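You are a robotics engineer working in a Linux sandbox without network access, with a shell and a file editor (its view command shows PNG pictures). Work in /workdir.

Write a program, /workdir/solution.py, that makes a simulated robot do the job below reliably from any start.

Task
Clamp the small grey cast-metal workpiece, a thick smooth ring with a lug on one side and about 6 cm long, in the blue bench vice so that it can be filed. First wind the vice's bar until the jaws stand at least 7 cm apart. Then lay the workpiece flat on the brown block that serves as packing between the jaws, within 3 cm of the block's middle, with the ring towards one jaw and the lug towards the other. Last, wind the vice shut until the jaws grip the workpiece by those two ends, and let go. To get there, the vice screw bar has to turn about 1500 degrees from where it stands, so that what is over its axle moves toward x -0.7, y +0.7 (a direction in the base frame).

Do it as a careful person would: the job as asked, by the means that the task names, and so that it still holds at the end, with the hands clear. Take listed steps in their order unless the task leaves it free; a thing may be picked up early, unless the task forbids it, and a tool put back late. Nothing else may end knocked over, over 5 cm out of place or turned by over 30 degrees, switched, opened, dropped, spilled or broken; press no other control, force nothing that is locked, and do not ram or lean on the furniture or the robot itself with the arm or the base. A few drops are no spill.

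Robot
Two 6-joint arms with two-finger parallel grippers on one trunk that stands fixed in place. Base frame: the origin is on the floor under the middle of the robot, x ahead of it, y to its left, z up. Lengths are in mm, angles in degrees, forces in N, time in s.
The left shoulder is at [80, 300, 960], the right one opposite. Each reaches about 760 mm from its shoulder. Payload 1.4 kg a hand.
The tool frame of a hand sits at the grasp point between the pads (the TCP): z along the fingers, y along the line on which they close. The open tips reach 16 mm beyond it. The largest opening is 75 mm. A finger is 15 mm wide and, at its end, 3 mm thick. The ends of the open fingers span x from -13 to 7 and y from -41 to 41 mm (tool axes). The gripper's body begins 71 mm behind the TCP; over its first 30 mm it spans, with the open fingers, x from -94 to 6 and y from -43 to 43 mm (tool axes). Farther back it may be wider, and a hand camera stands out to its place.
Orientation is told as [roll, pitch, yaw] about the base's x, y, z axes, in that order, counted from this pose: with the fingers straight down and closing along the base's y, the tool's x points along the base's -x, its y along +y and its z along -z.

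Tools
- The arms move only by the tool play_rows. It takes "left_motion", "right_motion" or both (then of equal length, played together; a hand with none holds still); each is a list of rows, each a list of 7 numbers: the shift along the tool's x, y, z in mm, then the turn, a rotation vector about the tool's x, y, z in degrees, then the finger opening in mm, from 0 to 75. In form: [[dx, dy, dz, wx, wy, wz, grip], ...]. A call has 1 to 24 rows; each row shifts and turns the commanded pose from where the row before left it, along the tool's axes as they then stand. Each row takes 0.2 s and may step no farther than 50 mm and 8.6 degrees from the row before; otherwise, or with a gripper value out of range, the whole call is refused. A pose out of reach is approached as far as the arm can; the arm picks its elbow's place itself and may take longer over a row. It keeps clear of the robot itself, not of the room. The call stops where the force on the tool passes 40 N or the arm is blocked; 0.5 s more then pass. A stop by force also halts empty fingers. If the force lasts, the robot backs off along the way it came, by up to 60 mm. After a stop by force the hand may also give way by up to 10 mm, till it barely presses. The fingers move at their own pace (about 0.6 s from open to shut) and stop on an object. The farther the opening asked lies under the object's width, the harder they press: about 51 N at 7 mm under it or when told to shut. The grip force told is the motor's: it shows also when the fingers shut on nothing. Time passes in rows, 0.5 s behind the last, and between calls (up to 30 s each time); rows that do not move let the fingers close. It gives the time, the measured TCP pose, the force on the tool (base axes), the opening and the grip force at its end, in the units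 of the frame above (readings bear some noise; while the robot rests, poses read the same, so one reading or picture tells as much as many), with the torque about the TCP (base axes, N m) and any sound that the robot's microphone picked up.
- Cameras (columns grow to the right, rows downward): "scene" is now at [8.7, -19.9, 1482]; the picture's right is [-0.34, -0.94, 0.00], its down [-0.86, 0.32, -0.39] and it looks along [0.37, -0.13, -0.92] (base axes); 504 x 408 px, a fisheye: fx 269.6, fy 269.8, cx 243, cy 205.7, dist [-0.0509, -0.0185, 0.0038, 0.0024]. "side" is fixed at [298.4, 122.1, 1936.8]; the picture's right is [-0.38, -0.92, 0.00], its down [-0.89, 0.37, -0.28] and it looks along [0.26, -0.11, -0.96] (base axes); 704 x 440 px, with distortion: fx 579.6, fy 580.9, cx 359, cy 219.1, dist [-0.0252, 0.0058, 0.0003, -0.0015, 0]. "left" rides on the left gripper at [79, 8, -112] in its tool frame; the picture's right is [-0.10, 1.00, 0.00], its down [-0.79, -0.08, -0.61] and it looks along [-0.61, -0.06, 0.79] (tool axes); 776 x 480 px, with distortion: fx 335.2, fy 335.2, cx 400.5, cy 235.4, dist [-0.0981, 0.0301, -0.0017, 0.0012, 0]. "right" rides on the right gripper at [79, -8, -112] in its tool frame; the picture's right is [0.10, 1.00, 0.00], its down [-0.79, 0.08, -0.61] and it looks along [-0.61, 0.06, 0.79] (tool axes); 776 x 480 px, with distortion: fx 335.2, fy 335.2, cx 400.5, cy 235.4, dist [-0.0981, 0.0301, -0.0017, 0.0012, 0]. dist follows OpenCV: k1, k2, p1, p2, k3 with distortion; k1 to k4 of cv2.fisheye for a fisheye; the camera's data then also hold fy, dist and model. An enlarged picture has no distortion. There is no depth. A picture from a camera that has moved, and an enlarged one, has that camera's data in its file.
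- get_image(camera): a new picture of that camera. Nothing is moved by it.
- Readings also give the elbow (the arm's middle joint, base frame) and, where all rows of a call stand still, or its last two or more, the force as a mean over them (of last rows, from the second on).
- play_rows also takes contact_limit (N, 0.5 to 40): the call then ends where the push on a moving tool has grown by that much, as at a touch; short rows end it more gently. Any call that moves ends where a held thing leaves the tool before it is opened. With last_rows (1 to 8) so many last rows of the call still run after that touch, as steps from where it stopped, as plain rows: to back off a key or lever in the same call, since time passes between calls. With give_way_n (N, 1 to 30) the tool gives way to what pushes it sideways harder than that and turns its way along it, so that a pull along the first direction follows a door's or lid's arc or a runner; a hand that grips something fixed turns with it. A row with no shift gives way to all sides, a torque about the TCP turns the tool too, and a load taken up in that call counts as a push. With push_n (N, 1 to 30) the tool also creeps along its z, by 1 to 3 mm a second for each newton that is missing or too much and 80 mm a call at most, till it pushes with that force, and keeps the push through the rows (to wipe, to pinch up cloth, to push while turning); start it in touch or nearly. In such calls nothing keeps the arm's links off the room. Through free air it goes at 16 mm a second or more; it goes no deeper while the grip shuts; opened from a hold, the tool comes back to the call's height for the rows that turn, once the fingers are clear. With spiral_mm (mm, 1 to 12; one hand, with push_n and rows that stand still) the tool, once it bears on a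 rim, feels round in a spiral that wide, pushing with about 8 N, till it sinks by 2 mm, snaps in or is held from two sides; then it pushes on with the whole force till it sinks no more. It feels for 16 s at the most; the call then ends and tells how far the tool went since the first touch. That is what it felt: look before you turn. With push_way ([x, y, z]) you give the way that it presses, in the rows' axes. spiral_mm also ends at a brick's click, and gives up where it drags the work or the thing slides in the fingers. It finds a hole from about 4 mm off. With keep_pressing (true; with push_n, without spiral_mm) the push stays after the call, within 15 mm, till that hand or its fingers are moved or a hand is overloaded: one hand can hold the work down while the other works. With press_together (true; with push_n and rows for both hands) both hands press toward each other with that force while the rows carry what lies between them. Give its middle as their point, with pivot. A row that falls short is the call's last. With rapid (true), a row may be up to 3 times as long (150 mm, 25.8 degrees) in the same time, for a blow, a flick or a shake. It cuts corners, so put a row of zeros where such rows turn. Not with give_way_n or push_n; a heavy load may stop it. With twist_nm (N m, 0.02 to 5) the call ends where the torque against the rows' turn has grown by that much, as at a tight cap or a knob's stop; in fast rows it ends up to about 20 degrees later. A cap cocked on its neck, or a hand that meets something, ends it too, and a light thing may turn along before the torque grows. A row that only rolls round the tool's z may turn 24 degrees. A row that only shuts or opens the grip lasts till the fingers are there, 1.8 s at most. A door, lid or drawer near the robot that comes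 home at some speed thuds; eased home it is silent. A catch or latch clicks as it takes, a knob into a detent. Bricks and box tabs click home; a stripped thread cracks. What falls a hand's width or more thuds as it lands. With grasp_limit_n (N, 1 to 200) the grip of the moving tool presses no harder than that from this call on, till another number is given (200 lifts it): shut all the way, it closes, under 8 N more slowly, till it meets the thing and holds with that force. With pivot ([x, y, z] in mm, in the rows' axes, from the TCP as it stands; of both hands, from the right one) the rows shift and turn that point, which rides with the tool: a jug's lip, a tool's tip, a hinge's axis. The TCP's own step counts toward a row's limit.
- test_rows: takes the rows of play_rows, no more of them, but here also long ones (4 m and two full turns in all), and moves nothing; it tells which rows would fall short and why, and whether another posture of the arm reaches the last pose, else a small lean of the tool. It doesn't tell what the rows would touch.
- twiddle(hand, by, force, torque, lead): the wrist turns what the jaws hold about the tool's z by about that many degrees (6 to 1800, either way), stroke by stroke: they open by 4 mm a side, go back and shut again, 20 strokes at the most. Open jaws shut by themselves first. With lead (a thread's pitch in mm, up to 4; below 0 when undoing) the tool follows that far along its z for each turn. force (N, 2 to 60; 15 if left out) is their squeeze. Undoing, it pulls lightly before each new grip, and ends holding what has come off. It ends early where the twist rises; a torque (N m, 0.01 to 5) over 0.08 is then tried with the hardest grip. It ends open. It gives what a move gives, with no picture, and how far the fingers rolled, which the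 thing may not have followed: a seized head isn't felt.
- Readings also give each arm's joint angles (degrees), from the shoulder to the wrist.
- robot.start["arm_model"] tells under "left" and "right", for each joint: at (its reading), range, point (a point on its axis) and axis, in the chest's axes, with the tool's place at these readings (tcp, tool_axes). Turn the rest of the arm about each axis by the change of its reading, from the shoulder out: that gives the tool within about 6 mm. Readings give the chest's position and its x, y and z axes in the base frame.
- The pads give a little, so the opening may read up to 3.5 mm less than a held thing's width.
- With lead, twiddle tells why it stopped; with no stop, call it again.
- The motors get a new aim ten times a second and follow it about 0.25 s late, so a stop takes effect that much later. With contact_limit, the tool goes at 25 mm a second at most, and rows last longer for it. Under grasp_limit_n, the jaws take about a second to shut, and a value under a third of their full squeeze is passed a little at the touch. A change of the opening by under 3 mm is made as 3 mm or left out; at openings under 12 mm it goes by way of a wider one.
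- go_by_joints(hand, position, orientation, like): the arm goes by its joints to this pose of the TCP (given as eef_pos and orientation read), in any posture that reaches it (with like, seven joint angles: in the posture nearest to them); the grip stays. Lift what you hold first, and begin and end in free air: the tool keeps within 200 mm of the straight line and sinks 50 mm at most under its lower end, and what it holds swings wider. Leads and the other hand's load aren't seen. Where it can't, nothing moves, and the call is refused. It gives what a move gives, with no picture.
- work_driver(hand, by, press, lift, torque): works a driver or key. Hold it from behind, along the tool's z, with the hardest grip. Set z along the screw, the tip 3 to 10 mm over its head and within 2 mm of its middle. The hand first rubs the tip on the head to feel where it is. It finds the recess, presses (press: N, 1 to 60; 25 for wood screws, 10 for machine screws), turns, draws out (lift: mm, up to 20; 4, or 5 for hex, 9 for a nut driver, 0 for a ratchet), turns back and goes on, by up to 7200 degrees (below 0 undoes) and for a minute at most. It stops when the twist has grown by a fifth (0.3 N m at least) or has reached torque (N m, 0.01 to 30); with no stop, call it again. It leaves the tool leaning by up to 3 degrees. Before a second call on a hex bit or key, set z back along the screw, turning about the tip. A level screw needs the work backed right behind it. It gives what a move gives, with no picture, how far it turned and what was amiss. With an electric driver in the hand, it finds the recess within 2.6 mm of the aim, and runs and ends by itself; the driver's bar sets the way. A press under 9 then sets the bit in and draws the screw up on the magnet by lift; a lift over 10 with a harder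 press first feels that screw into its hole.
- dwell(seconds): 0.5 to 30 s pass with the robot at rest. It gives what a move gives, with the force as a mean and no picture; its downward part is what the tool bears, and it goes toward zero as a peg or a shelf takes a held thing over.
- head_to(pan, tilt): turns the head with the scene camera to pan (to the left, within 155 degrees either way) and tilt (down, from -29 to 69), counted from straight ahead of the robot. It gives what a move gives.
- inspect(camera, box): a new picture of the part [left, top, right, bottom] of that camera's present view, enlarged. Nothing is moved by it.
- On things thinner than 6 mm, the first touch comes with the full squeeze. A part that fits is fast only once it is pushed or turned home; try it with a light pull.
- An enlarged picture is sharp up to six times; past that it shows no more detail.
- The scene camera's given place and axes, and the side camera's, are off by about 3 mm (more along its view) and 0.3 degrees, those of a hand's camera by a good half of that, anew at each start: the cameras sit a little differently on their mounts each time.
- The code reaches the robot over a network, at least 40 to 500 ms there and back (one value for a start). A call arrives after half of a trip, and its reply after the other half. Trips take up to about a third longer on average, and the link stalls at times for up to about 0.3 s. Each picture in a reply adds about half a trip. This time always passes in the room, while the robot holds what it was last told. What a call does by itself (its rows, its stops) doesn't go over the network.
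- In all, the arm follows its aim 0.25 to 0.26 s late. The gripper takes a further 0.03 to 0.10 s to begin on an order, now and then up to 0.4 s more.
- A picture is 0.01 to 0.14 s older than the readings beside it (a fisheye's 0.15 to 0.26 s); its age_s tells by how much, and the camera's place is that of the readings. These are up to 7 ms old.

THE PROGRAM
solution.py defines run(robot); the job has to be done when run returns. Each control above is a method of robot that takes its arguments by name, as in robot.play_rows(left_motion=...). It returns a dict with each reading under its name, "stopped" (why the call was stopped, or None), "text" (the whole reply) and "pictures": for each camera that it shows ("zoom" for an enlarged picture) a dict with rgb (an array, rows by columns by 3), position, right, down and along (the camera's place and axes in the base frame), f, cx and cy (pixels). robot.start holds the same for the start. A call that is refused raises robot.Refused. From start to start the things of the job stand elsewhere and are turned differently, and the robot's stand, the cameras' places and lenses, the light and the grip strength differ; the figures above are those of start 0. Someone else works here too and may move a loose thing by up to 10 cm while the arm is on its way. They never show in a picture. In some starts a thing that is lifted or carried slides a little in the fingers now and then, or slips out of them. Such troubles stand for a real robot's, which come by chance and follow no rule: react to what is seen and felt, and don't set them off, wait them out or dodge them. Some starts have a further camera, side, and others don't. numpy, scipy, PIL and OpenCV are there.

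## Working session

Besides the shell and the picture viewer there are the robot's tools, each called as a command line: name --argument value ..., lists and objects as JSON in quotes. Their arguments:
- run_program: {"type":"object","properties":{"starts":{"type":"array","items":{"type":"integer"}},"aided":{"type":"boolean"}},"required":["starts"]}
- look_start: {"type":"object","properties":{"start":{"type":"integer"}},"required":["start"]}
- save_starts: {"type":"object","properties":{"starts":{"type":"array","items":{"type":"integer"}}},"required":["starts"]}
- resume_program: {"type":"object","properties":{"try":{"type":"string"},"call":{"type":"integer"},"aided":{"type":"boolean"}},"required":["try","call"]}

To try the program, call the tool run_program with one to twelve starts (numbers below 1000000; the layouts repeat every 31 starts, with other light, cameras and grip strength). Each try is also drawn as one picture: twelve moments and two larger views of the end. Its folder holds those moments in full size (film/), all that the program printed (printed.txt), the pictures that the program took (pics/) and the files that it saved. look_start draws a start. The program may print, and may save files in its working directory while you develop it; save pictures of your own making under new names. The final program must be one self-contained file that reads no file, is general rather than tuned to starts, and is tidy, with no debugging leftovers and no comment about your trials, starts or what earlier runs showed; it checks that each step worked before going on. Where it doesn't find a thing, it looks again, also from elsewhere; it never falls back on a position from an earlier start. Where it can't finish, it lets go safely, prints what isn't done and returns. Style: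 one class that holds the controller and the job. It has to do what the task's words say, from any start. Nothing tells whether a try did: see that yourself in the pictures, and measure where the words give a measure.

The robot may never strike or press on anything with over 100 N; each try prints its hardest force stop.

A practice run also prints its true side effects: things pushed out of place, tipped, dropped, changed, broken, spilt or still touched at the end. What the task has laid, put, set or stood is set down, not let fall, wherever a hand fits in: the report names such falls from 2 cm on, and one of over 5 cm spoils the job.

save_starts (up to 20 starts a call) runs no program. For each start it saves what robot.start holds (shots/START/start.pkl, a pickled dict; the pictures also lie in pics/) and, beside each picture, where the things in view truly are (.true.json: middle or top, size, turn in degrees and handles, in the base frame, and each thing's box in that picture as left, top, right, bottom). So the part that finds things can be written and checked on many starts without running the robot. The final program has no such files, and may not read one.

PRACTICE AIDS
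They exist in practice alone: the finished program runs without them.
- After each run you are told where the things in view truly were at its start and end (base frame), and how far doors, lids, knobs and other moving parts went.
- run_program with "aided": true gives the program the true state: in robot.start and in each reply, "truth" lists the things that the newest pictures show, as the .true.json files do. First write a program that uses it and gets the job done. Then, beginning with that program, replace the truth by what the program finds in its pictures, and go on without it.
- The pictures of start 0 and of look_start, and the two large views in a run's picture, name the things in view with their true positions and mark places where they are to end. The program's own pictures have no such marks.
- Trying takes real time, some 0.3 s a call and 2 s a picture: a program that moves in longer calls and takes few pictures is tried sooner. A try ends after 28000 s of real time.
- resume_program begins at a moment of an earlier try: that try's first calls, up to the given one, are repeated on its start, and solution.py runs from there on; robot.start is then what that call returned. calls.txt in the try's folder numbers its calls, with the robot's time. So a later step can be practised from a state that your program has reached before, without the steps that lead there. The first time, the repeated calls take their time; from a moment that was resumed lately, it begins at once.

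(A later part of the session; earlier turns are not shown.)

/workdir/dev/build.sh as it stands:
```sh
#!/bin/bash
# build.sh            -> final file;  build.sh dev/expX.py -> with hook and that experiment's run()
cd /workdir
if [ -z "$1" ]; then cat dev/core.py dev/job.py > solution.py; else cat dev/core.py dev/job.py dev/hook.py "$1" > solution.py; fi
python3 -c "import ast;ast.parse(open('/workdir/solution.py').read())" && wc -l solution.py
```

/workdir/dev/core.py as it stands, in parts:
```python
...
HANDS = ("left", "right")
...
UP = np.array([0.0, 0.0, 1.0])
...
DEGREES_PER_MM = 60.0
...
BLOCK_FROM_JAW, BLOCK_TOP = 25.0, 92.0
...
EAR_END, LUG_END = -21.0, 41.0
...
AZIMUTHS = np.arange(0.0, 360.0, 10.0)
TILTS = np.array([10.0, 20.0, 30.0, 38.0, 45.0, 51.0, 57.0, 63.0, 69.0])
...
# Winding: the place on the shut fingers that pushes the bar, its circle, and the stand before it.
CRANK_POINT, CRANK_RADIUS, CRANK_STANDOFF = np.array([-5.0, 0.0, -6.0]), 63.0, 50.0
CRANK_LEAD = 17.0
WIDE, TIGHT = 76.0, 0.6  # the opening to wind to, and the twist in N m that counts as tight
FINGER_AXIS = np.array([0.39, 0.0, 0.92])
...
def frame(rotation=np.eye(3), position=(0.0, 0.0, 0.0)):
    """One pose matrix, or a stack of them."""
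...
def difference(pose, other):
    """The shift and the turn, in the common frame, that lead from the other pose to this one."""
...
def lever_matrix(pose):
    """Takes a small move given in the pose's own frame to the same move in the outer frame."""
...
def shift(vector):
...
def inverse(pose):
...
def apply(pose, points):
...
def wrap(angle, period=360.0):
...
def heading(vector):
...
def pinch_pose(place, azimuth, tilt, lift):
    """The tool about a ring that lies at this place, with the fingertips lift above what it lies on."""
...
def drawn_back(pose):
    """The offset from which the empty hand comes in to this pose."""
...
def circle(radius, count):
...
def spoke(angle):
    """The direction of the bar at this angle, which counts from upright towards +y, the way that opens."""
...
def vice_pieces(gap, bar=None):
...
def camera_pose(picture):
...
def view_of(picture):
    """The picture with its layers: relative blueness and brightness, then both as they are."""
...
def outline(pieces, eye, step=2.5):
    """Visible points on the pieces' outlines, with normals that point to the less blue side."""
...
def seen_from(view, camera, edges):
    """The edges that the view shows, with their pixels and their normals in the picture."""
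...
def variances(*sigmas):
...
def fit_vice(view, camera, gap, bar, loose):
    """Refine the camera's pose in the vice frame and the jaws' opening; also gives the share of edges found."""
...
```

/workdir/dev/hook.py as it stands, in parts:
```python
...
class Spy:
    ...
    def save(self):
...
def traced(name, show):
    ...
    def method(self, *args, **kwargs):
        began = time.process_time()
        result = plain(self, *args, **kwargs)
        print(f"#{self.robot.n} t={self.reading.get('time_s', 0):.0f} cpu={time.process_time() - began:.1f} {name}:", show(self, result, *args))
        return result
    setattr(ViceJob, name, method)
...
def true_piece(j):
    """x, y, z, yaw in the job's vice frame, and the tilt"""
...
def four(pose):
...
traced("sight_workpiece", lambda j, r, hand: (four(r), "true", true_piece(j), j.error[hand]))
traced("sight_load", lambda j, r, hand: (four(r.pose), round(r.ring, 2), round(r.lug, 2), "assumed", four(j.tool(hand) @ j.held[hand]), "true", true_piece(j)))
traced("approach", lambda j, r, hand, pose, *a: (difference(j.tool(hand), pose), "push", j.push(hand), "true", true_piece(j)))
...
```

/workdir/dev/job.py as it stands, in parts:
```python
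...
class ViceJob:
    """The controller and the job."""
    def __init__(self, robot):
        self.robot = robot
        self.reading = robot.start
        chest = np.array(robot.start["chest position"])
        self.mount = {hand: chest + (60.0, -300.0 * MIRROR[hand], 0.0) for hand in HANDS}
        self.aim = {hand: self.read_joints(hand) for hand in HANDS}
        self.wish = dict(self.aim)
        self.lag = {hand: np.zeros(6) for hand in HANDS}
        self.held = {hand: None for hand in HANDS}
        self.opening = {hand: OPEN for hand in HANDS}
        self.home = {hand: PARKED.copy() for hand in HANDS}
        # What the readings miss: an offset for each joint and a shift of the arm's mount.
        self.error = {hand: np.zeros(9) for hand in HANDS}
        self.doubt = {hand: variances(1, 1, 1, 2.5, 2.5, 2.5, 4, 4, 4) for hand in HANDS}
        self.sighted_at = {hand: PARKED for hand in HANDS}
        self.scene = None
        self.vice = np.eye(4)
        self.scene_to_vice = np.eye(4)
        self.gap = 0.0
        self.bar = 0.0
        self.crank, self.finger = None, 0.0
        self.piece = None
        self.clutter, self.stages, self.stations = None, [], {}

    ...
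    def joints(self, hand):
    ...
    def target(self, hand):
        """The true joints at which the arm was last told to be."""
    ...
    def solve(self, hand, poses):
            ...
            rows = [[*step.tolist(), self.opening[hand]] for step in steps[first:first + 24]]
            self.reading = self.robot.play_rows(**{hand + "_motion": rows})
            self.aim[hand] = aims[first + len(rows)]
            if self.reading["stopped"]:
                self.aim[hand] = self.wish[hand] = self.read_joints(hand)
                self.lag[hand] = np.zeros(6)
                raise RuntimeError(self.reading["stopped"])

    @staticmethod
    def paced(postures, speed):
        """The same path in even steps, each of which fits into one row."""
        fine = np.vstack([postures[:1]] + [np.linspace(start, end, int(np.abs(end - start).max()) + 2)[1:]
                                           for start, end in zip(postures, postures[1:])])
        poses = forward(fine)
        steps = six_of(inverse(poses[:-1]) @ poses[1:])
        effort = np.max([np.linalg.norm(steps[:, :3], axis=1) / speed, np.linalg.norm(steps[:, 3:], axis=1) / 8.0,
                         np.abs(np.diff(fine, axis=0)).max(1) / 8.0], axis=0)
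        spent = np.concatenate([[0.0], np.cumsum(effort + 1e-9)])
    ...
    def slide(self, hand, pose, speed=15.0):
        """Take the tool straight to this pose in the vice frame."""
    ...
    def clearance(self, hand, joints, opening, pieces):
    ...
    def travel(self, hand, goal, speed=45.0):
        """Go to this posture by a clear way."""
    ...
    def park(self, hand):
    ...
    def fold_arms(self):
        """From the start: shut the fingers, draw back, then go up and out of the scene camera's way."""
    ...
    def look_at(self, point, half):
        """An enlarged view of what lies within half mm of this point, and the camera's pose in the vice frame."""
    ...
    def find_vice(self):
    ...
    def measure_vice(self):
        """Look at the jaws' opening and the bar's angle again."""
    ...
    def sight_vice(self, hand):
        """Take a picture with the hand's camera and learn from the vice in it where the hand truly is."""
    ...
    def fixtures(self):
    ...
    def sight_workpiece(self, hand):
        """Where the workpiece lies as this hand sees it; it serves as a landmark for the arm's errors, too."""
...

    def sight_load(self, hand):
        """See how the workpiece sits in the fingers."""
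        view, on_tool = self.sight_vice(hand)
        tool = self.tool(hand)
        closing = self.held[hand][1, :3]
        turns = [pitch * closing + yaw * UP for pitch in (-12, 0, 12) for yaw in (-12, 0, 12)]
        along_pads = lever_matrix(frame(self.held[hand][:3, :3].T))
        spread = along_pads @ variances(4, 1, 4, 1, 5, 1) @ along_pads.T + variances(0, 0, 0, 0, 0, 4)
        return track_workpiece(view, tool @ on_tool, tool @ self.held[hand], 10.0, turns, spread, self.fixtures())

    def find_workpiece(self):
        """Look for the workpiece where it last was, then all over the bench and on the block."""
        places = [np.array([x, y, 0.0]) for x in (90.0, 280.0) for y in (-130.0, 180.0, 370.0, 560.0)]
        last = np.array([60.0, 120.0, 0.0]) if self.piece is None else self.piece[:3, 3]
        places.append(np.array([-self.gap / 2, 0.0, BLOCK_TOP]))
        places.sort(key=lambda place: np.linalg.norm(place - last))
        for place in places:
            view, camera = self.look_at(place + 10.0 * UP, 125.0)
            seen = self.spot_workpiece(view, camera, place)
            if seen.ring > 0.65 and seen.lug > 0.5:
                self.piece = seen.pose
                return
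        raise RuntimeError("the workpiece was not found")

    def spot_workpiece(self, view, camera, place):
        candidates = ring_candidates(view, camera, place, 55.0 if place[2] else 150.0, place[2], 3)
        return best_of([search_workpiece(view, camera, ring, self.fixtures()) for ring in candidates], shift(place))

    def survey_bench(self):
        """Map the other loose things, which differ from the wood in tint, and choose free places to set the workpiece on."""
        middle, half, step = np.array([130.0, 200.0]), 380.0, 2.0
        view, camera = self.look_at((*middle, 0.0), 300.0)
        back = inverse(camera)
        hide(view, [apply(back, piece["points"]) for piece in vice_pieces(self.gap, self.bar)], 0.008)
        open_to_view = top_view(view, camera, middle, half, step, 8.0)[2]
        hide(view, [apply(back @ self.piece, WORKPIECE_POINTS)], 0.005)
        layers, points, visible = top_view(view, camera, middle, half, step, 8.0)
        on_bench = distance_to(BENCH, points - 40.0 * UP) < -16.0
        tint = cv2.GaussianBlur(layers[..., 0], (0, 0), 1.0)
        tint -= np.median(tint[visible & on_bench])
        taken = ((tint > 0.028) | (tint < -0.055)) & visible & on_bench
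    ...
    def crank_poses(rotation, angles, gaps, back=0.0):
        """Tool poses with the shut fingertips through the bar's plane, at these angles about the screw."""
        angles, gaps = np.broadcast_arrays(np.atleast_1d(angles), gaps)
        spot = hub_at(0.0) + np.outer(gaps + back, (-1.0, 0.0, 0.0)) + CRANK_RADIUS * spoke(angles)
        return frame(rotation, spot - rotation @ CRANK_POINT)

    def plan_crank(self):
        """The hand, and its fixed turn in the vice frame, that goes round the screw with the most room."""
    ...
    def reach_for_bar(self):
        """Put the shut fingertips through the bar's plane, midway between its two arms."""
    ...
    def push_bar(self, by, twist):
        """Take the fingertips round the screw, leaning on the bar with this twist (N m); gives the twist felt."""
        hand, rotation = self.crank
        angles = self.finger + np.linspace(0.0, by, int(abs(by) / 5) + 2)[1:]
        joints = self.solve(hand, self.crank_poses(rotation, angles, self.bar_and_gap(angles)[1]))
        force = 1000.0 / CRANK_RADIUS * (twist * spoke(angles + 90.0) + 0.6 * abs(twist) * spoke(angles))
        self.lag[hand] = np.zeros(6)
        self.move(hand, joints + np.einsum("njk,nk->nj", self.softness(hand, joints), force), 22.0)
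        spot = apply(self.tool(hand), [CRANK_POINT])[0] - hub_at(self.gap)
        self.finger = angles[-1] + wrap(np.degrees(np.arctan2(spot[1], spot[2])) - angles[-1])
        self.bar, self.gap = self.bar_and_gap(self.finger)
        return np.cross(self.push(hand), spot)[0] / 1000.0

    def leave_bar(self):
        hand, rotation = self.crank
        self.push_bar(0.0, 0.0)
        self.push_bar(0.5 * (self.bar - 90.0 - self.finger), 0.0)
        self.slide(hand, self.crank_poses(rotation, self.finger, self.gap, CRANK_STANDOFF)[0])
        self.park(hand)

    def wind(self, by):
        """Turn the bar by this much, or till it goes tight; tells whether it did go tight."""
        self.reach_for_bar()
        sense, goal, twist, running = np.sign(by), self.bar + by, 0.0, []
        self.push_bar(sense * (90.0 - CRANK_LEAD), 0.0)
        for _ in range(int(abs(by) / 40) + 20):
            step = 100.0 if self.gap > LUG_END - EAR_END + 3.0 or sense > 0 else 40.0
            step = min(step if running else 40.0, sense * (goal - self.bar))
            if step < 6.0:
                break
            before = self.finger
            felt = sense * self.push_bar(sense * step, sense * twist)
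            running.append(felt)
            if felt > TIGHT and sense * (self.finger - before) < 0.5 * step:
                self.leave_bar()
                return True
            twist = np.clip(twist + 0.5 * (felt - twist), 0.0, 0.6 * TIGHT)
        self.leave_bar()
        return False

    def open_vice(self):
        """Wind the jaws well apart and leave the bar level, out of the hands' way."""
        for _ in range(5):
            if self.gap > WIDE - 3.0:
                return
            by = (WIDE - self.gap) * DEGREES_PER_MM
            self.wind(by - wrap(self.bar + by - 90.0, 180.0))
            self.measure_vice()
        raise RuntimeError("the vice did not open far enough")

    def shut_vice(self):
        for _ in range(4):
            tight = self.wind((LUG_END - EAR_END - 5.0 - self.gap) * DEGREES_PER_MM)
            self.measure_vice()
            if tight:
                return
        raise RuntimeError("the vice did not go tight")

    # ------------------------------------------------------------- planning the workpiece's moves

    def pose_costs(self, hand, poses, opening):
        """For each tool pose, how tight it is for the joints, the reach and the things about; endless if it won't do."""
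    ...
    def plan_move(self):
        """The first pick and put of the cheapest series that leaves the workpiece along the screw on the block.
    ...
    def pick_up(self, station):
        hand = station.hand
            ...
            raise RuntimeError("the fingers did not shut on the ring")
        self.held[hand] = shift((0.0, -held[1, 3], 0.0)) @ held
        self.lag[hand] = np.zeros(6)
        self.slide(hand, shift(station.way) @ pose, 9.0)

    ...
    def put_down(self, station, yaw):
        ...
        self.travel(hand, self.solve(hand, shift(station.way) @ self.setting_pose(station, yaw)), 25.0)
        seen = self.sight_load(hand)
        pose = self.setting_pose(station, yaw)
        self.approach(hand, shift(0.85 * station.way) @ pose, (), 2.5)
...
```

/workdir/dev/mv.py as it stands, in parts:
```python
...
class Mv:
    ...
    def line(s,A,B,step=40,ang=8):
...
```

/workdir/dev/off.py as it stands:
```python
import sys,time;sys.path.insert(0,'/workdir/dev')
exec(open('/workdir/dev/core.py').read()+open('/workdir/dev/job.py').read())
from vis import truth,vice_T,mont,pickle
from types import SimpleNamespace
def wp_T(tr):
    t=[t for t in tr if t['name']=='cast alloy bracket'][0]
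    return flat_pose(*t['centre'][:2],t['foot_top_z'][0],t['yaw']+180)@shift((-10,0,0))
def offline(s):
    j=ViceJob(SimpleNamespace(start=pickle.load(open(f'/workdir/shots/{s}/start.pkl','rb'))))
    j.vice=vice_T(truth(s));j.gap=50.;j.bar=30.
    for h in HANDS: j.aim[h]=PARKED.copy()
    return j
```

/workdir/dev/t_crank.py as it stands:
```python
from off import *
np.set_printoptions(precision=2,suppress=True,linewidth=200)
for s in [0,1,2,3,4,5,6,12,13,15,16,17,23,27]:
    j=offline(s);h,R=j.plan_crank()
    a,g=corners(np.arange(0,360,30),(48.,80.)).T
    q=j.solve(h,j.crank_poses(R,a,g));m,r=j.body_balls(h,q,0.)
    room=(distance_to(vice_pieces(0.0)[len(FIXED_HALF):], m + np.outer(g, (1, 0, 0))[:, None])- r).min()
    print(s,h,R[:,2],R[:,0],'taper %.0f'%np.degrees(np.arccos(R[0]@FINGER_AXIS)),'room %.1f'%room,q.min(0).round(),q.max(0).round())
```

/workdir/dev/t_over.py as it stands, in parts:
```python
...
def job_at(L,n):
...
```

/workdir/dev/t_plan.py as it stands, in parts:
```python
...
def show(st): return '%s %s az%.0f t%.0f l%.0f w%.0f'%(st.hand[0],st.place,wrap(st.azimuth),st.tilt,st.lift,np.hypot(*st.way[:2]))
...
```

View /workdir/v/over.png

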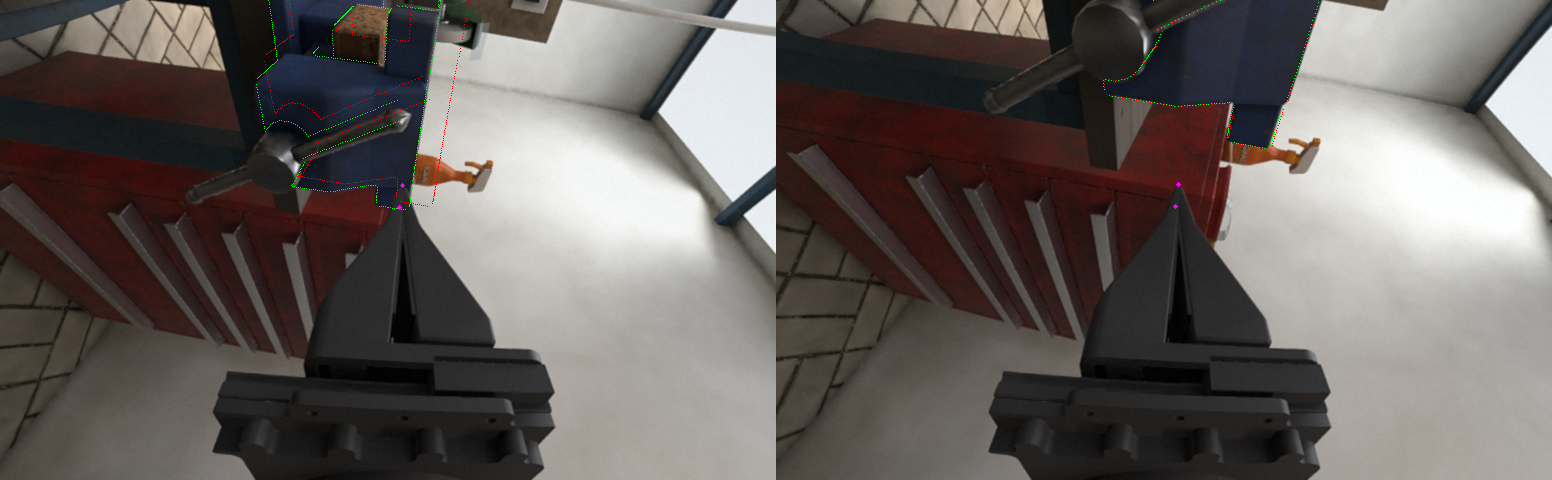

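```bash
cd /workdir && export OMP_NUM_THREADS=1 && cat > dev/t_gap.py <<'E'
from t_over import *
ims=[]
for run,n,true in (('012_start13',11,50),('012_start1',10,50),('012_start1',40,74.9),('012_start1',88,58.9)):
    L=pickle.load(open(f'../runs/{run}/log.pkl','rb'))
    e=[e for e in L if e['n']<=n and e['name']=='inspect'][-1]
    j,_=job_at(L,min(n+1,L[-1]['n']))
    view=view_of(e['reply']['pictures']['zoom']);cam=j.scene_to_vice@camera_pose(view)
    cam2,g,f=fit_vice(view,cam,true,None,False);print(run,n,true,round(g,1),round(f,2),view['rgb'].shape,view['f'])
    ed=seen_from(view,cam2,outline(vice_pieces(true),cam2[:3,3],1.5))
    c=ed['pixel'].mean(0).astype(int);h=int(view['f']*.13);S=760/(2*h)
    img=cv2.resize(view['rgb'][c[1]-h:c[1]+h,c[0]-h:c[0]+h],(760,760),interpolation=cv2.INTER_CUBIC)
    img=np.clip(img*1.6,0,255).astype(np.uint8)
    for p,part in zip(ed['pixel'],ed['part']):
        cv2.circle(img,tuple(((p-c+h+.5)*S).astype(int).tolist()),1,{'vice':(0,255,0),'jaw':(255,0,0),'block':(255,255,0)}[part],-1)
    ims.append(img)
cv2.imwrite('../v/over.png',np.hstack([ims[0],ims[2]])[...,::-1])
E
cd dev && python3 t_gap.py; sed -n 335,362p core.py
```

```text
012_start13 11 50 52.4 0.84 (504, 504, 3) 1263.1
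012_start1 10 50 52.0 0.84 (504, 504, 3) 1220.6
012_start1 40 74.9 76.9 0.85 (504, 504, 3) 1217.5
012_start1 88 58.9 61.0 0.83 (504, 504, 3) 1217.5
    square, k = x * x + y * y, picture.get("dist")
    if picture.get("model") == "fisheye":
        angle = np.arctan(np.sqrt(square))
        scale = angle * np.polyval([*k[3::-1], 1.0], angle**2) / np.sqrt(square + 1e-12)
        x, y = x * scale, y * scale
    elif k is not None:
        square = np.minimum(square, 4.0)
        scale = np.polyval([k[4], k[1], k[0], 1.0], square)
        x, y = (x * scale + 2 * k[2] * x * y + k[3] * (square + 2 * x * x),
                y * scale + k[2] * (square + 2 * y * y) + 2 * k[3] * x * y)
    return np.stack([picture["f"] * x + picture["cx"], picture.get("fy", picture["f"]) * y + picture["cy"]], -1)


def sample(image, pixels):
    pixels = pixels.astype(np.float32)
    return cv2.remap(image, pixels[..., 0], pixels[..., 1], cv2.INTER_LINEAR, borderMode=cv2.BORDER_REPLICATE)


def view_of(picture):
    """The picture with its layers: relative blueness and brightness, then both as they are."""
    rgb = cv2.GaussianBlur(picture["rgb"].astype(np.float32), (0, 0), 0.8)
    light, blue = rgb.sum(2) + 30.0, rgb[..., 2] - rgb[..., 0]
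    layers = np.dstack([blue / light, 0.15 * np.log(light), blue, light]).astype(np.float32)
    return dict(picture, layers=layers, hidden=np.zeros(light.shape, np.uint8))


def hide(view, hulls, margin):
    """Mark what lies behind these point sets (camera frame) as not to be looked at."""
```

View /workdir/v/over.png

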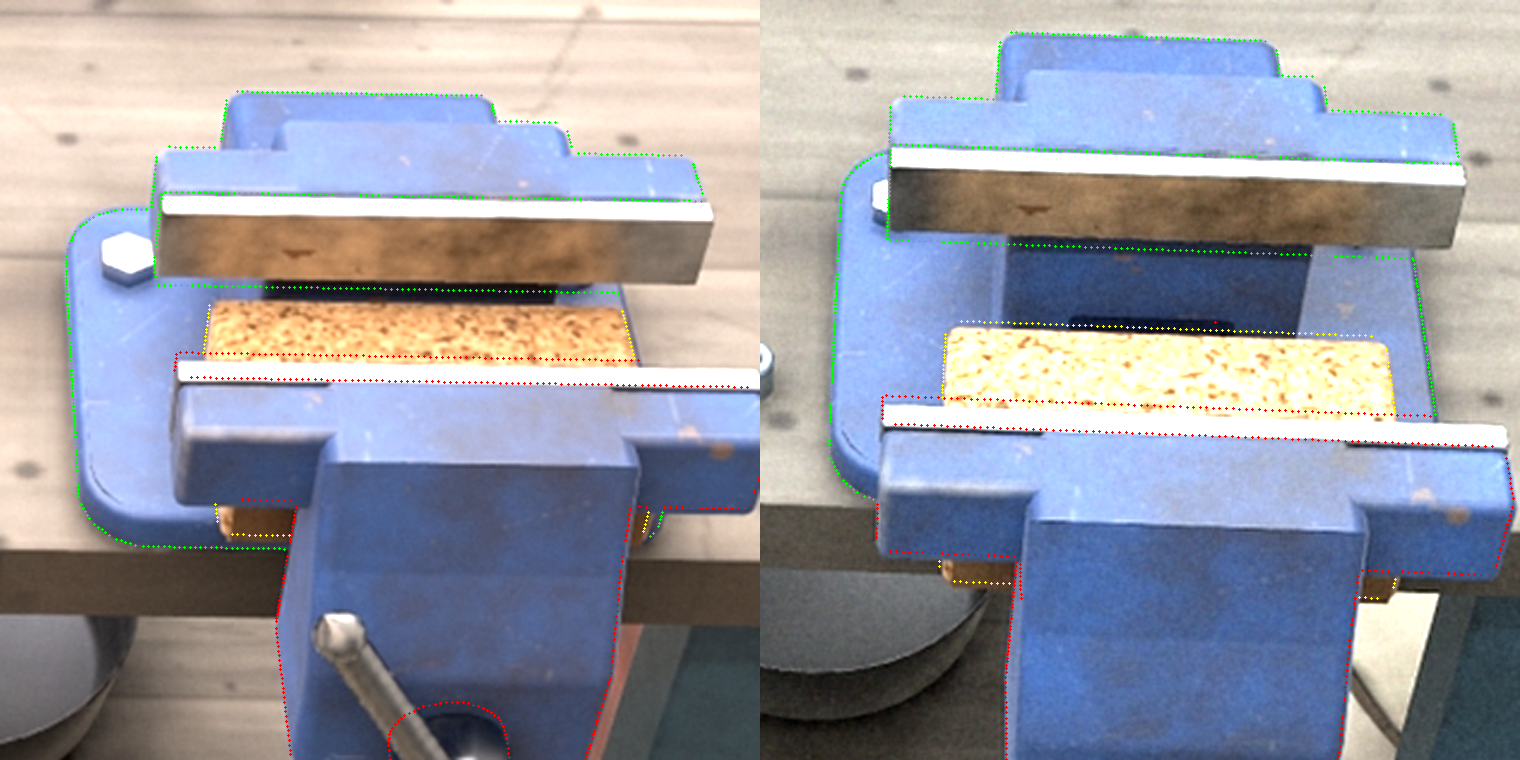

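```bash
cd /workdir && export OMP_NUM_THREADS=1 && python3 - <<'E'
import json,glob,pickle
for t in json.load(open(glob.glob('shots/1/pics/*scene.true.json')[0])):
    if any(k in t['name'] for k in('vice','block','bracket')): print(t)
L=pickle.load(open('runs/012_start1/log.pkl','rb'))
for n in (13,88):
  for t in [e for e in L if e['n']==n][0]['reply']['truth']:
    if any(k in t['name'] for k in('vice','block','bracket')): print(n,t)
E
cat dev/ba.py; grep -n "def vice_T" -A8 dev/vis.py
```

```text
from vis import *
D=dict(DIM,**{'pt': 6.0, 'pw': 70, 'pz0': 97, 'pz1': 124.0, 'jt': 20.0, 'jw': 70.0, 'jz0': 97, 'jz1': 124, 'bw': 37, 'mx0': 8.0, 'mx1': 56, 'mz0': 30.3, 'mz1': 68.7, 'mx2': 43.1, 'mz2': 92.2, 'mx3': 34.6, 'mz3': 124, 'fx0': 8.0, 'fx1': 115.0, 'fz1': 69.0, 'fx2': 41.4, 'fx3': 36, 'fz3': 124, 'fw': 39.3, 'bx0': -7.6, 'bx1': 121.9, 'bby': 84.5, 'bz': 14.3, 'br': 20.9, 'hub': 14, 'hx': 85, 'barx': 72, 'barr': 4.5})
views=[]
for run,s in [('005',32),('005',0),('005',2),('005',5),('005',13),('005',17),('004',1)]:
    V=vice_T(truth(s))
    for e in pickle.load(open(f'runs/{run}_start{s}/log.pkl','rb')):
        if e['cam']!='zoom': lastcam=e['cam']
        elif e['tag'].endswith('z'): e['cam']=lastcam
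        if e['tag'] in('vice','profz','frontz','v2','v3','v4','v6','w1','v5','prof','front','wpz'):
            hand=e['cam'] in('left','right')
            views.append(dict(pic=e['pic'],C0=inv(V)@cam_pose(e['pic']),hand=hand,F=feats(e['pic']['rgb']),mask=grip_mask(e['pic'],e['cam'],75) if hand else None,tag=(s,e['cam'],e['tag'])))
parts=[solid(*p) for p in vice_pts(D,50,-30)]
for v in views:
    e=edges_of(outline(parts,v['C0'][:3,3]),v['pic'],v['C0'],v['mask'])
    sc,v['C']=coarse(v['F'],e,v['pic'],v['C0'],v['pic']['f']*(.14 if v['hand'] else .015),(-4,-2,0,2,4) if v['hand'] else (0,))
keys=[k for k in D if k not in('az','r','kr','kx','kl','kw','kz0','kz1','barl','barx')]
D0=dict(D)
for it,mm in enumerate([6,6,5,5,4,4,3,3,2,2,2,1.5,1.5,1.5]):
    pts=vice_pts(D,50,-30);parts=[solid(*p) for p in pts];dp={k:vice_pts(dict(D,**{k:D[k]+.01}),50,-30) for k in keys}
    n=len(keys)+6*len(views);H=np.zeros((n,n));g=np.zeros(n);rs=[]
    for j,v in enumerate(views):
        C=v['C'];pic=v['pic'];e=edges_of(outline(parts,C[:3,3],2),pic,C,v['mask']);ppm=pic['f']/np.linalg.norm(e['X']-C[:3,3],axis=1).mean()
        d,w=search(v['F'],e,max(3,int(mm*ppm)));w=w/(1+(d/ppm/(mm/3))**2)/ppm**2/1.0
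        Jm=np.zeros((len(d),n));Ci=inv(C)
        for a,k in enumerate(keys):
            dX=np.array([(1-t)*(dp[k][o][0][p]-pts[o][0][p])+t*(dp[k][o][0][q]-pts[o][0][q])+N*(dp[k][o][2]-pts[o][2]) for o,p,q,t,N in zip(e['own'],e['a'],e['b'],e['t'],e['N'])])
            Jm[:,a]=((proj(pic,ap(Ci,e['X']+dX))-e['U'])*e['n']).sum(1)/.01
        b=len(keys)+6*j
        for a in range(6): Jm[:,b+a]=((proj(pic,ap(inv(C@dT(np.eye(6)[a]*.001)),e['X']))-e['U'])*e['n']).sum(1)/.001
        H+=Jm.T@(Jm*w[:,None]);g+=Jm.T@(w*d)
        E=inv(C)@v['C0'];x=np.r_[E[:3,3],logR(E[:3,:3])];pw=1/np.array([15]*3+[6]*3 if v['hand'] else [2.5]*3+[.25]*3)**2*(1 if v['hand'] else 5)
        H[b:b+6,b:b+6]+=np.diag(pw);g[b:b+6]+=pw*x;v['x']=x;v['rms']=np.median(np.abs(d))/ppm
    for a,k in enumerate(keys): pw=1e3 if it<2 else .05;H[a,a]+=pw;g[a]+=pw*(D0[k]-D[k])
    x=np.linalg.solve(H,g)
    for a,k in enumerate(keys): D[k]+=x[a]
    for j,v in enumerate(views): v['C']=v['C']@dT(x[len(keys)+6*j:][:6])
print({k:round(float(x),1) for k,x in D.items()})
for v in views: print(v['tag'],v['x'].round(1),round(v['rms'],2))
parts=[solid(*p) for p in vice_pts(D,50,-30)]
ims=[draw(v['pic'],v['C'],outline(parts,v['C'][:3,3],2)['X'])[:480] for v in views]
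cv2.imwrite('v/a.png',mont([ims[i] for i in(3,5,7,9)],2));pickle.dump((D,[(v['tag'],v['C']) for v in views]),open('dev/ba.pkl','wb'))
75:def vice_T(truth):
76-    T={t['name']:t for t in truth};a=-np.array(T['vice screw bar']['axis']);a/=np.linalg.norm(a)
77-    return T_(rv([0,0,np.degrees(np.arctan2(a[1],a[0]))]),np.array(T['sanding block']['centre'])+25*a-[0,0,77])
78-def truth(s):
79-    T={}
80-    for f in glob.glob(f'/workdir/shots/{s%31}/pics/*.true.json'):
81-        for t in json.load(open(f))['things']: T[t['name']]=t
82-    return list(T.values())
83-def draw(pic,C,X,col=(0,255,0),im=None,sc=1):Traceback (most recent call last):
  File "<stdin>", line 3, in <module>
  File "<stdin>", line 3, in <genexpr>
TypeError: string indices must be integers, not 'str'
```

```bash
cd /workdir && export OMP_NUM_THREADS=1 && python3 - <<'E'
import json,glob,pickle
for t in json.load(open(glob.glob('shots/1/pics/*scene.true.json')[0]))['things']:
    if any(k in t['name'] for k in('vice','block','bracket')): print(t)
L=pickle.load(open('runs/012_start1/log.pkl','rb'))
for n in (13,88):
  for t in [e for e in L if e['n']==n][0]['reply']['truth']:
    if any(k in t['name'] for k in('vice','block','bracket')): print(n,t)
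E
```

```text
{'name': 'vice screw bar', 'centre': [425.0, -70.0, 914.0], 'handles': [[423.0, -70.0, 914.0]], 'moves': 'turns', 'axis': [-1.0, 0.0, 0.0], 'pivot': [441.0, -70.0, 914.0], 'now': 3000.0, 'shut_open': [0.0, 200.0], 'box': [296, 160, 318, 196]}
{'name': 'cast alloy bracket', 'centre': [577.0, 62.0, 877.0], 'size': [62.0, 34.0, 18.0], 'yaw': 106.0, 'tilt': 0, 'foot_top_z': [868.0, 886.0], 'box': [256, 132, 277, 143]}
{'name': 'sanding block', 'centre': [522.0, -70.0, 945.0], 'size': [110.0, 62.0, 30.0], 'yaw': -90.0, 'tilt': 0, 'foot_top_z': [930.0, 960.0], 'box': [291, 130, 334, 160]}
{'name': 'vice jaw', 'centre': [500.0, -70.0, 938.0], 'moves': 'slides', 'axis': [-1.0, 0.0, 0.0], 'now': 50.0, 'shut_open': [0.0, 80.0], 'box': [286, 133, 344, 180]}
13 {'name': 'vice screw bar', 'centre': [425.0, -70.0, 914.0], 'handles': [[423.0, -70.0, 914.0]], 'moves': 'turns', 'axis': [-1.0, 0.0, 0.0], 'pivot': [441.0, -70.0, 914.0], 'now': 3000.0, 'shut_open': [0.0, 200.0]}
13 {'name': 'cast alloy bracket', 'centre': [577.0, 62.0, 877.0], 'size': [62.0, 34.0, 18.0], 'yaw': 106.0, 'tilt': 0, 'foot_top_z': [868.0, 886.0]}
13 {'name': 'sanding block', 'centre': [522.0, -70.0, 945.0], 'size': [110.0, 62.0, 30.0], 'yaw': -90.0, 'tilt': 0, 'foot_top_z': [930.0, 960.0]}
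13 {'name': 'vice jaw', 'centre': [500.0, -70.0, 938.0], 'moves': 'slides', 'axis': [-1.0, 0.0, 0.0], 'now': 50.0, 'shut_open': [0.0, 80.0]}
88 {'name': 'vice screw bar', 'centre': [416.0, -70.0, 914.0], 'handles': [[414.0, -70.0, 914.0]], 'moves': 'turns', 'axis': [-1.0, 0.0, 0.0], 'pivot': [432.0, -70.0, 914.0], 'now': 3533.2, 'shut_open': [0.0, 200.0]}
88 {'name': 'cast alloy bracket', 'centre': [518.0, -50.0, 969.0], 'size': [62.0, 34.0, 18.0], 'yaw': -180.0, 'tilt': 0, 'foot_top_z': [960.0, 978.0]}
88 {'name': 'sanding block', 'centre': [513.0, -70.0, 945.0], 'size': [110.0, 62.0, 30.0], 'yaw': -90.0, 'tilt': 0, 'foot_top_z': [930.0, 960.0]}
88 {'name': 'vice jaw', 'centre': [491.0, -70.0, 938.0], 'moves': 'slides', 'axis': [-1.0, 0.0, 0.0], 'now': 58.9, 'shut_open': [0.0, 80.0]}
```

```bash
cd /workdir && export OMP_NUM_THREADS=1 && python3 - <<'E'
p='dev/job.py'; s=open(p).read()
def between(s,a,b,new):
    i=s.index(a); k=s.index(b,i) if b else len(s)
    return s[:i]+new+s[k:]
s=s.replace('''        self.crank, self.finger = None, 0.0
        self.piece = None
''','''        self.crank, self.finger, self.depth = None, 0.0, 0.0
        self.piece, self.taken_from = None, None
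        self.laid, self.clamped = False, False
''')
s=s.replace('''    @staticmethod
    def crank_poses(rotation, angles, gaps, back=0.0):''','''    def crank_poses(self, rotation, angles, gaps, back=0.0):''')
s=s.replace("np.outer(gaps + back, (-1.0, 0.0, 0.0))","np.outer(gaps + back - self.depth, (-1.0, 0.0, 0.0))")
s=s.replace("force = 1000.0 / CRANK_RADIUS * (twist * spoke(angles + 90.0) + 0.6 * abs(twist) * spoke(angles))",
 "force = 1000.0 / CRANK_RADIUS * (twist * spoke(angles + 90.0) + 0.6 * abs(twist) * (spoke(angles) + (1, 0, 0)))")
s=between(s,"    def leave_bar(self):","    # ------------------------------------------------------------- planning",'''    def wind(self, by):
        """Turn the bar by this much or till it won't go on, and measure the vice again; tells whether it was blocked."""
        hand, rotation = self.crank
        self.reach_for_bar()
        sense, goal, twist, blocked = np.sign(by), self.bar + by, 0.0, False
        for stroke in range(int(abs(by) / 25) + 8):
            gently = stroke in (1, 2) or (sense < 0 and self.gap < GRIPPED + 3.0)
            step = min(40.0 if gently else 100.0, sense * (goal - self.bar)) if stroke else 90.0 - CRANK_LEAD
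            if blocked or step < 6.0:
                break
            before = self.finger
            felt = sense * self.push_bar(sense * step, sense * twist)
            short = step - sense * (self.finger - before)
            blocked = short > 55.0 or (felt > TIGHT and short > 0.6 * step)
            twist = np.clip(twist + 0.5 * (felt - twist), 0.0, 0.7 * TIGHT)
        self.push_bar(0.0, 0.0)
        self.push_bar(0.5 * (self.bar - 90.0 - self.finger), 0.0)
        self.slide(hand, self.crank_poses(rotation, self.finger, self.gap, CRANK_STANDOFF)[0])
        self.park(hand)
        expected = self.gap
        self.measure_vice()
        if blocked and abs(self.gap - GRIPPED) > 2.0:
            self.depth = max(self.depth - 3.0, -9.0)
        elif sense * (expected - self.gap) > 2.5:
            self.depth = min(self.depth + 3.0, 9.0)
        return blocked

    def open_vice(self):
        """Wind the jaws well apart and leave the bar level, out of the hands' way."""
        by = (WIDE - self.gap) * DEGREES_PER_MM
        self.wind(by - wrap(self.bar + by - 90.0, 180.0))

    def shut_vice(self):
        """Wind the jaws onto the workpiece; it is clamped once a fresh push no longer turns the bar."""
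        gap, bar = self.gap, self.bar
        blocked = self.wind((GRIPPED - 4.0 - gap) * DEGREES_PER_MM)
        still = abs(self.gap - gap) < 1.0 and abs(wrap(self.bar - bar, 180.0)) < 15.0
        self.clamped = blocked and still and abs(self.gap - GRIPPED) < 2.0
        self.laid = self.gap > GRIPPED - 2.0

''')
s=between(s,"    def sight_load(self, hand):","    def spot_workpiece",'''    def sight_load(self, hand):
        """See whether the workpiece has slid in the fingers."""
        view, on_tool = self.sight_vice(hand)
        tool, held = self.tool(hand), self.held[hand]
        along_pads = lever_matrix(frame(held[:3, :3].T))
        spread = along_pads @ variances(4, 1, 4, 1, 6, 1) @ along_pads.T
        seen = track_workpiece(view, tool @ on_tool, tool @ held, 12.0, np.outer((0, -15, 15), held[1, :3]), spread,
                               self.fixtures())
        slid = difference(seen.pose, tool @ held)
        if seen.ring > 0.7 and np.linalg.norm(slid * (1, 1, 1, 0.5, 0.5, 0.5)) > 4.0:
            self.held[hand] = inverse(tool) @ seen.pose

    def peek(self, place):
        """A hand camera's view of this place with the camera's pose in the vice frame, or None if no hand gets there."""
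        azimuths, tilts = np.meshgrid(AZIMUTHS, TILTS)
        poses = pinch_pose(place, azimuths, tilts, 0.0)
        poses = shift(2.0 * drawn_back(poses)) @ poses
        costs = np.array([self.pose_costs(hand, poses, 0.0) + tilts / 5.0 for hand in HANDS])
        if np.isinf(costs.min()):
            return None
        side, *cell = np.unravel_index(costs.argmin(), costs.shape)
        hand = HANDS[side]
        self.travel(hand, self.solve(hand, poses[tuple(cell)]))
        view, on_tool = self.sight_vice(hand)
        camera = self.tool(hand) @ on_tool
        self.park(hand)
        return view, camera

    def find_workpiece(self):
        """Look for the workpiece where it last was, then all over the bench and on the block, then with the hands."""
        places = [np.array([x, y, 0.0]) for x in (90.0, 280.0) for y in (-130.0, 180.0, 370.0, 560.0)]
        places.append(np.array([-self.gap / 2, 0.0, BLOCK_TOP]))
        last = np.array([60.0, 120.0, 0.0]) if self.piece is None else self.piece[:3, 3]
        places.sort(key=lambda place: np.linalg.norm(place - last))
        for close, place in itertools.product((False, True), places):
            look = self.peek(place) if close else self.look_at(place + 10.0 * UP, 125.0)
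            seen = self.spot_workpiece(*look, place) if look else None
            if seen and seen.ring > 0.65 and seen.lug > 0.5:
                self.piece = seen.pose
                return
        raise RuntimeError("the workpiece was not found")

''')
s=s.replace('''        self.held[hand] = shift((0.0, -held[1, 3], 0.0)) @ held
''','''        self.held[hand] = shift((0.0, -held[1, 3], 0.0)) @ held
        self.taken_from = (station, heading(seen[:3, 0]))
''')
s=s.replace("        seen = self.sight_load(hand)\n","        self.sight_load(hand)\n")
s+='''
    def is_laid(self):
        """Whether the workpiece lies on the block, near its middle and along the screw."""
        middle = apply(self.piece, [((LUG_END + EAR_END) / 2, 0.0, 0.0)])[0]
        off = middle - (BLOCK_FROM_JAW - self.gap, 0.0, BLOCK_TOP)
        return np.linalg.norm(off) < 27.0 and abs(off[2]) < 6.0 and abs(wrap(heading(self.piece[:3, 0]), 180.0)) < 10.0

    def move_workpiece(self):
        """Bring the workpiece one move nearer to lying on the block."""
        self.find_workpiece()
        if not self.is_laid():
            self.survey_bench()
            pick, put, yaw, cost, _ = self.plan_move()
            if np.isinf(cost):
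                raise RuntimeError("the workpiece lies out of reach")
            self.pick_up(pick)
            self.put_down(put, yaw)
            self.piece = self.sight_workpiece(put.hand)
        self.laid = self.is_laid()

    # ----------------------------------------------------------------------------- the whole job

    def withdraw(self):
        """Set down what a hand still holds, and bring both arms back to rest."""
        for hand in HANDS:
            if self.held[hand] is not None and self.reading[hand + "_finger_gap"] > 20.0:
                self.put_down(*self.taken_from)
            self.held[hand] = None
            if np.abs(self.target(hand) - self.home[hand]).max() > 10.0:
                if self.clearance(hand, self.joints(hand), self.opening[hand], self.fixtures()) < 12.0:
                    self.slide(hand, shift(drawn_back(self.tool(hand))) @ self.tool(hand), 9.0)
                self.park(hand)

    def next_step(self):
        """What has to be done next, as words and as a method."""
        if self.crank is None:
            return "finding the vice", self.get_ready
        if self.laid:
            return "winding the vice shut", self.shut_vice
        if self.gap < WIDE - 3.0:
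            return "winding the vice open", self.open_vice
        return "laying the workpiece on the block", self.move_workpiece

    def get_ready(self):
        self.find_vice()
        self.crank = self.plan_crank()

    def run(self):
        self.fold_arms()
        unsure = False
        for _ in range(24):
            try:
                self.withdraw()
                if self.clamped:
                    print("The workpiece is clamped in the vice.")
                    return
                if unsure and self.crank:
                    self.measure_vice()
                unsure = True
                self.next_step()[1]()
                unsure = False
            except (RuntimeError, self.robot.Refused) as trouble:
                print(f"Trouble while {self.next_step()[0]}: {trouble}")
        self.withdraw()
        print(f"Not done: {self.next_step()[0]}, and what comes after it.")


def run(robot):
    ViceJob(robot).run()
'''
open(p,'w').write(s)
p='dev/core.py'; s=open(p).read()
s=s.replace("np.array([-5.0, 0.0, -6.0]), 63.0, 50.0","np.array([-5.0, 0.0, 0.0]), 64.0, 45.0")
s=s.replace("WIDE, TIGHT = 76.0, 0.6  # the opening to wind to, and the twist in N m that counts as tight","WIDE, GRIPPED = 77.0, 61.0  # the jaws' opening for loading, and with the workpiece clamped by its ends\nTIGHT = 0.6  # N m on the bar")
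open(p,'w').write(s)
p='dev/hook.py'; s=open(p).read()
s=s.replace('''        print(f"#{self.robot.n} t={self.reading.get('time_s', 0):.0f} cpu={time.process_time() - began:.1f} {name}:", show(self, result, *args))
''','''        text = str(show(self, result, *args)).replace("np.float64", "").replace("array", "").replace("(", "").replace(")", "").replace("'", "")
        print(f"#{self.robot.n} t={self.reading.get('time_s', 0):.0f} {name}:", " ".join(text.split()))
''')
s=s.replace('''(four(r.pose), round(r.ring, 2), round(r.lug, 2), "assumed", four(j.tool(hand) @ j.held[hand]), "true", true_piece(j)))''','''(four(j.tool(hand) @ j.held[hand]), "true", true_piece(j)))''')
s+='''

plain_track = track_workpiece
def track_workpiece(view, camera, pose, *args):
    seen = plain_track(view, camera, pose, *args)
    print("   track: ring %.2f lug %.2f" % (seen.ring, seen.lug), difference(seen.pose, pose))
    return seen
'''
open(p,'w').write(s)
E
cat > dev/full.py <<'E'


def run(robot):
    import io, contextlib
    spy = Spy(robot)
    j = spy.job = ViceJob(spy)
    text = io.StringIO()
    with contextlib.redirect_stdout(text):
        try:
            j.run()
        except Exception:
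            traceback.print_exc(file=text)
    open("trace.txt", "w").write(text.getvalue())
    print("\n".join(line[:150] for line in text.getvalue().split("\n") if not line.startswith(("#", "  ")))[-700:])
    for e in spy.log:
        e["state"].pop("stations", None)
    spy.save()
E
dev/build.sh dev/full.py; cd dev; python3 t_crank.py
```

```text
1554 solution.py
0 right [ 0.93  0.34 -0.17] [ 0.29 -0.92 -0.25] taper 15 room 13.0 [  9.  24. 104. -66. -54. -89.] [ 27.  51. 129. -36. -37. -83.]
1 left [ 0.93 -0.34 -0.17] [ 0.34  0.94 -0.  ] taper 10 room 13.4 [-68.  22. 103. -72. -47.  79.] [-55.  52. 139. -41. -35.  83.]
2 left [ 0.81 -0.3  -0.5 ] [ 0.21  0.95 -0.22] taper 34 room 10.4 [-51.  -8. 131. -46.  12.  82.] [-24.  22. 151.  -7.  34.  98.]
3 left [ 0.93 -0.34 -0.17] [ 0.34  0.94 -0.  ] taper 10 room 13.4 [-70.  29.  87. -63. -49.  78.] [-60.  58. 127. -34. -39.  82.]
4 left [ 0.93 -0.34 -0.17] [ 0.34  0.94 -0.  ] taper 10 room 13.4 [-63.  27.  95. -69. -42.  81.] [-49.  56. 132. -39. -29.  84.]
5 left [ 0.93 -0.34 -0.17] [ 0.34  0.94 -0.  ] taper 10 room 13.4 [-57.  31.  86. -65. -37.  82.] [-44.  60. 123. -35. -24.  86.]
6 left [ 0.93 -0.34 -0.17] [ 0.34  0.94 -0.  ] taper 10 room 13.4 [-65.  33.  79. -61. -44.  80.] [-54.  61. 121. -31. -33.  83.]
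12 left [ 0.93 -0.34 -0.17] [ 0.34  0.94 -0.  ] taper 10 room 13.4 [-72.  37.  68. -55. -51.  77.] [-63.  66. 115. -24. -42.  81.]
13 right [ 0.93 -0.34 -0.17] [ 0.34  0.94 -0.  ] taper 10 room 13.4 [ 56.  39.  80. -55.  30.  96.] [ 71.  64. 105. -29.  45. 100.]
15 right [ 0.93 -0.34 -0.17] [ 0.29  0.92 -0.25] taper 15 room 13.0 [ 50.  28. 102. -65.  25.  80.] [ 68.  54. 121. -37.  42.  84.]
16 left [ 0.93 -0.34 -0.17] [ 0.34  0.94 -0.  ] taper 10 room 13.4 [-67.  40.  58. -53. -46.  79.] [-57.  71. 108. -20. -37.  82.]
17 right [ 0.93 -0.34 -0.17] [ 0.29  0.92 -0.25] taper 15 room 13.0 [  3.  29.  94. -66. -21.  71.] [ 19.  56. 123. -38.  -5.  74.]
23 left [ 0.88 -0.32 -0.34] [ 0.34  0.94 -0.  ] taper 19 room 13.0 [-59.  15. 105. -56. -36.  75.] [-43.  44. 138. -24. -22.  82.]
27 left [ 0.93 -0.34 -0.17] [ 0.34  0.94 -0.  ] taper 10 room 13.4 [-60.  38.  68. -57. -40.  82.] [-49.  66. 113. -27. -28.  85.]
```

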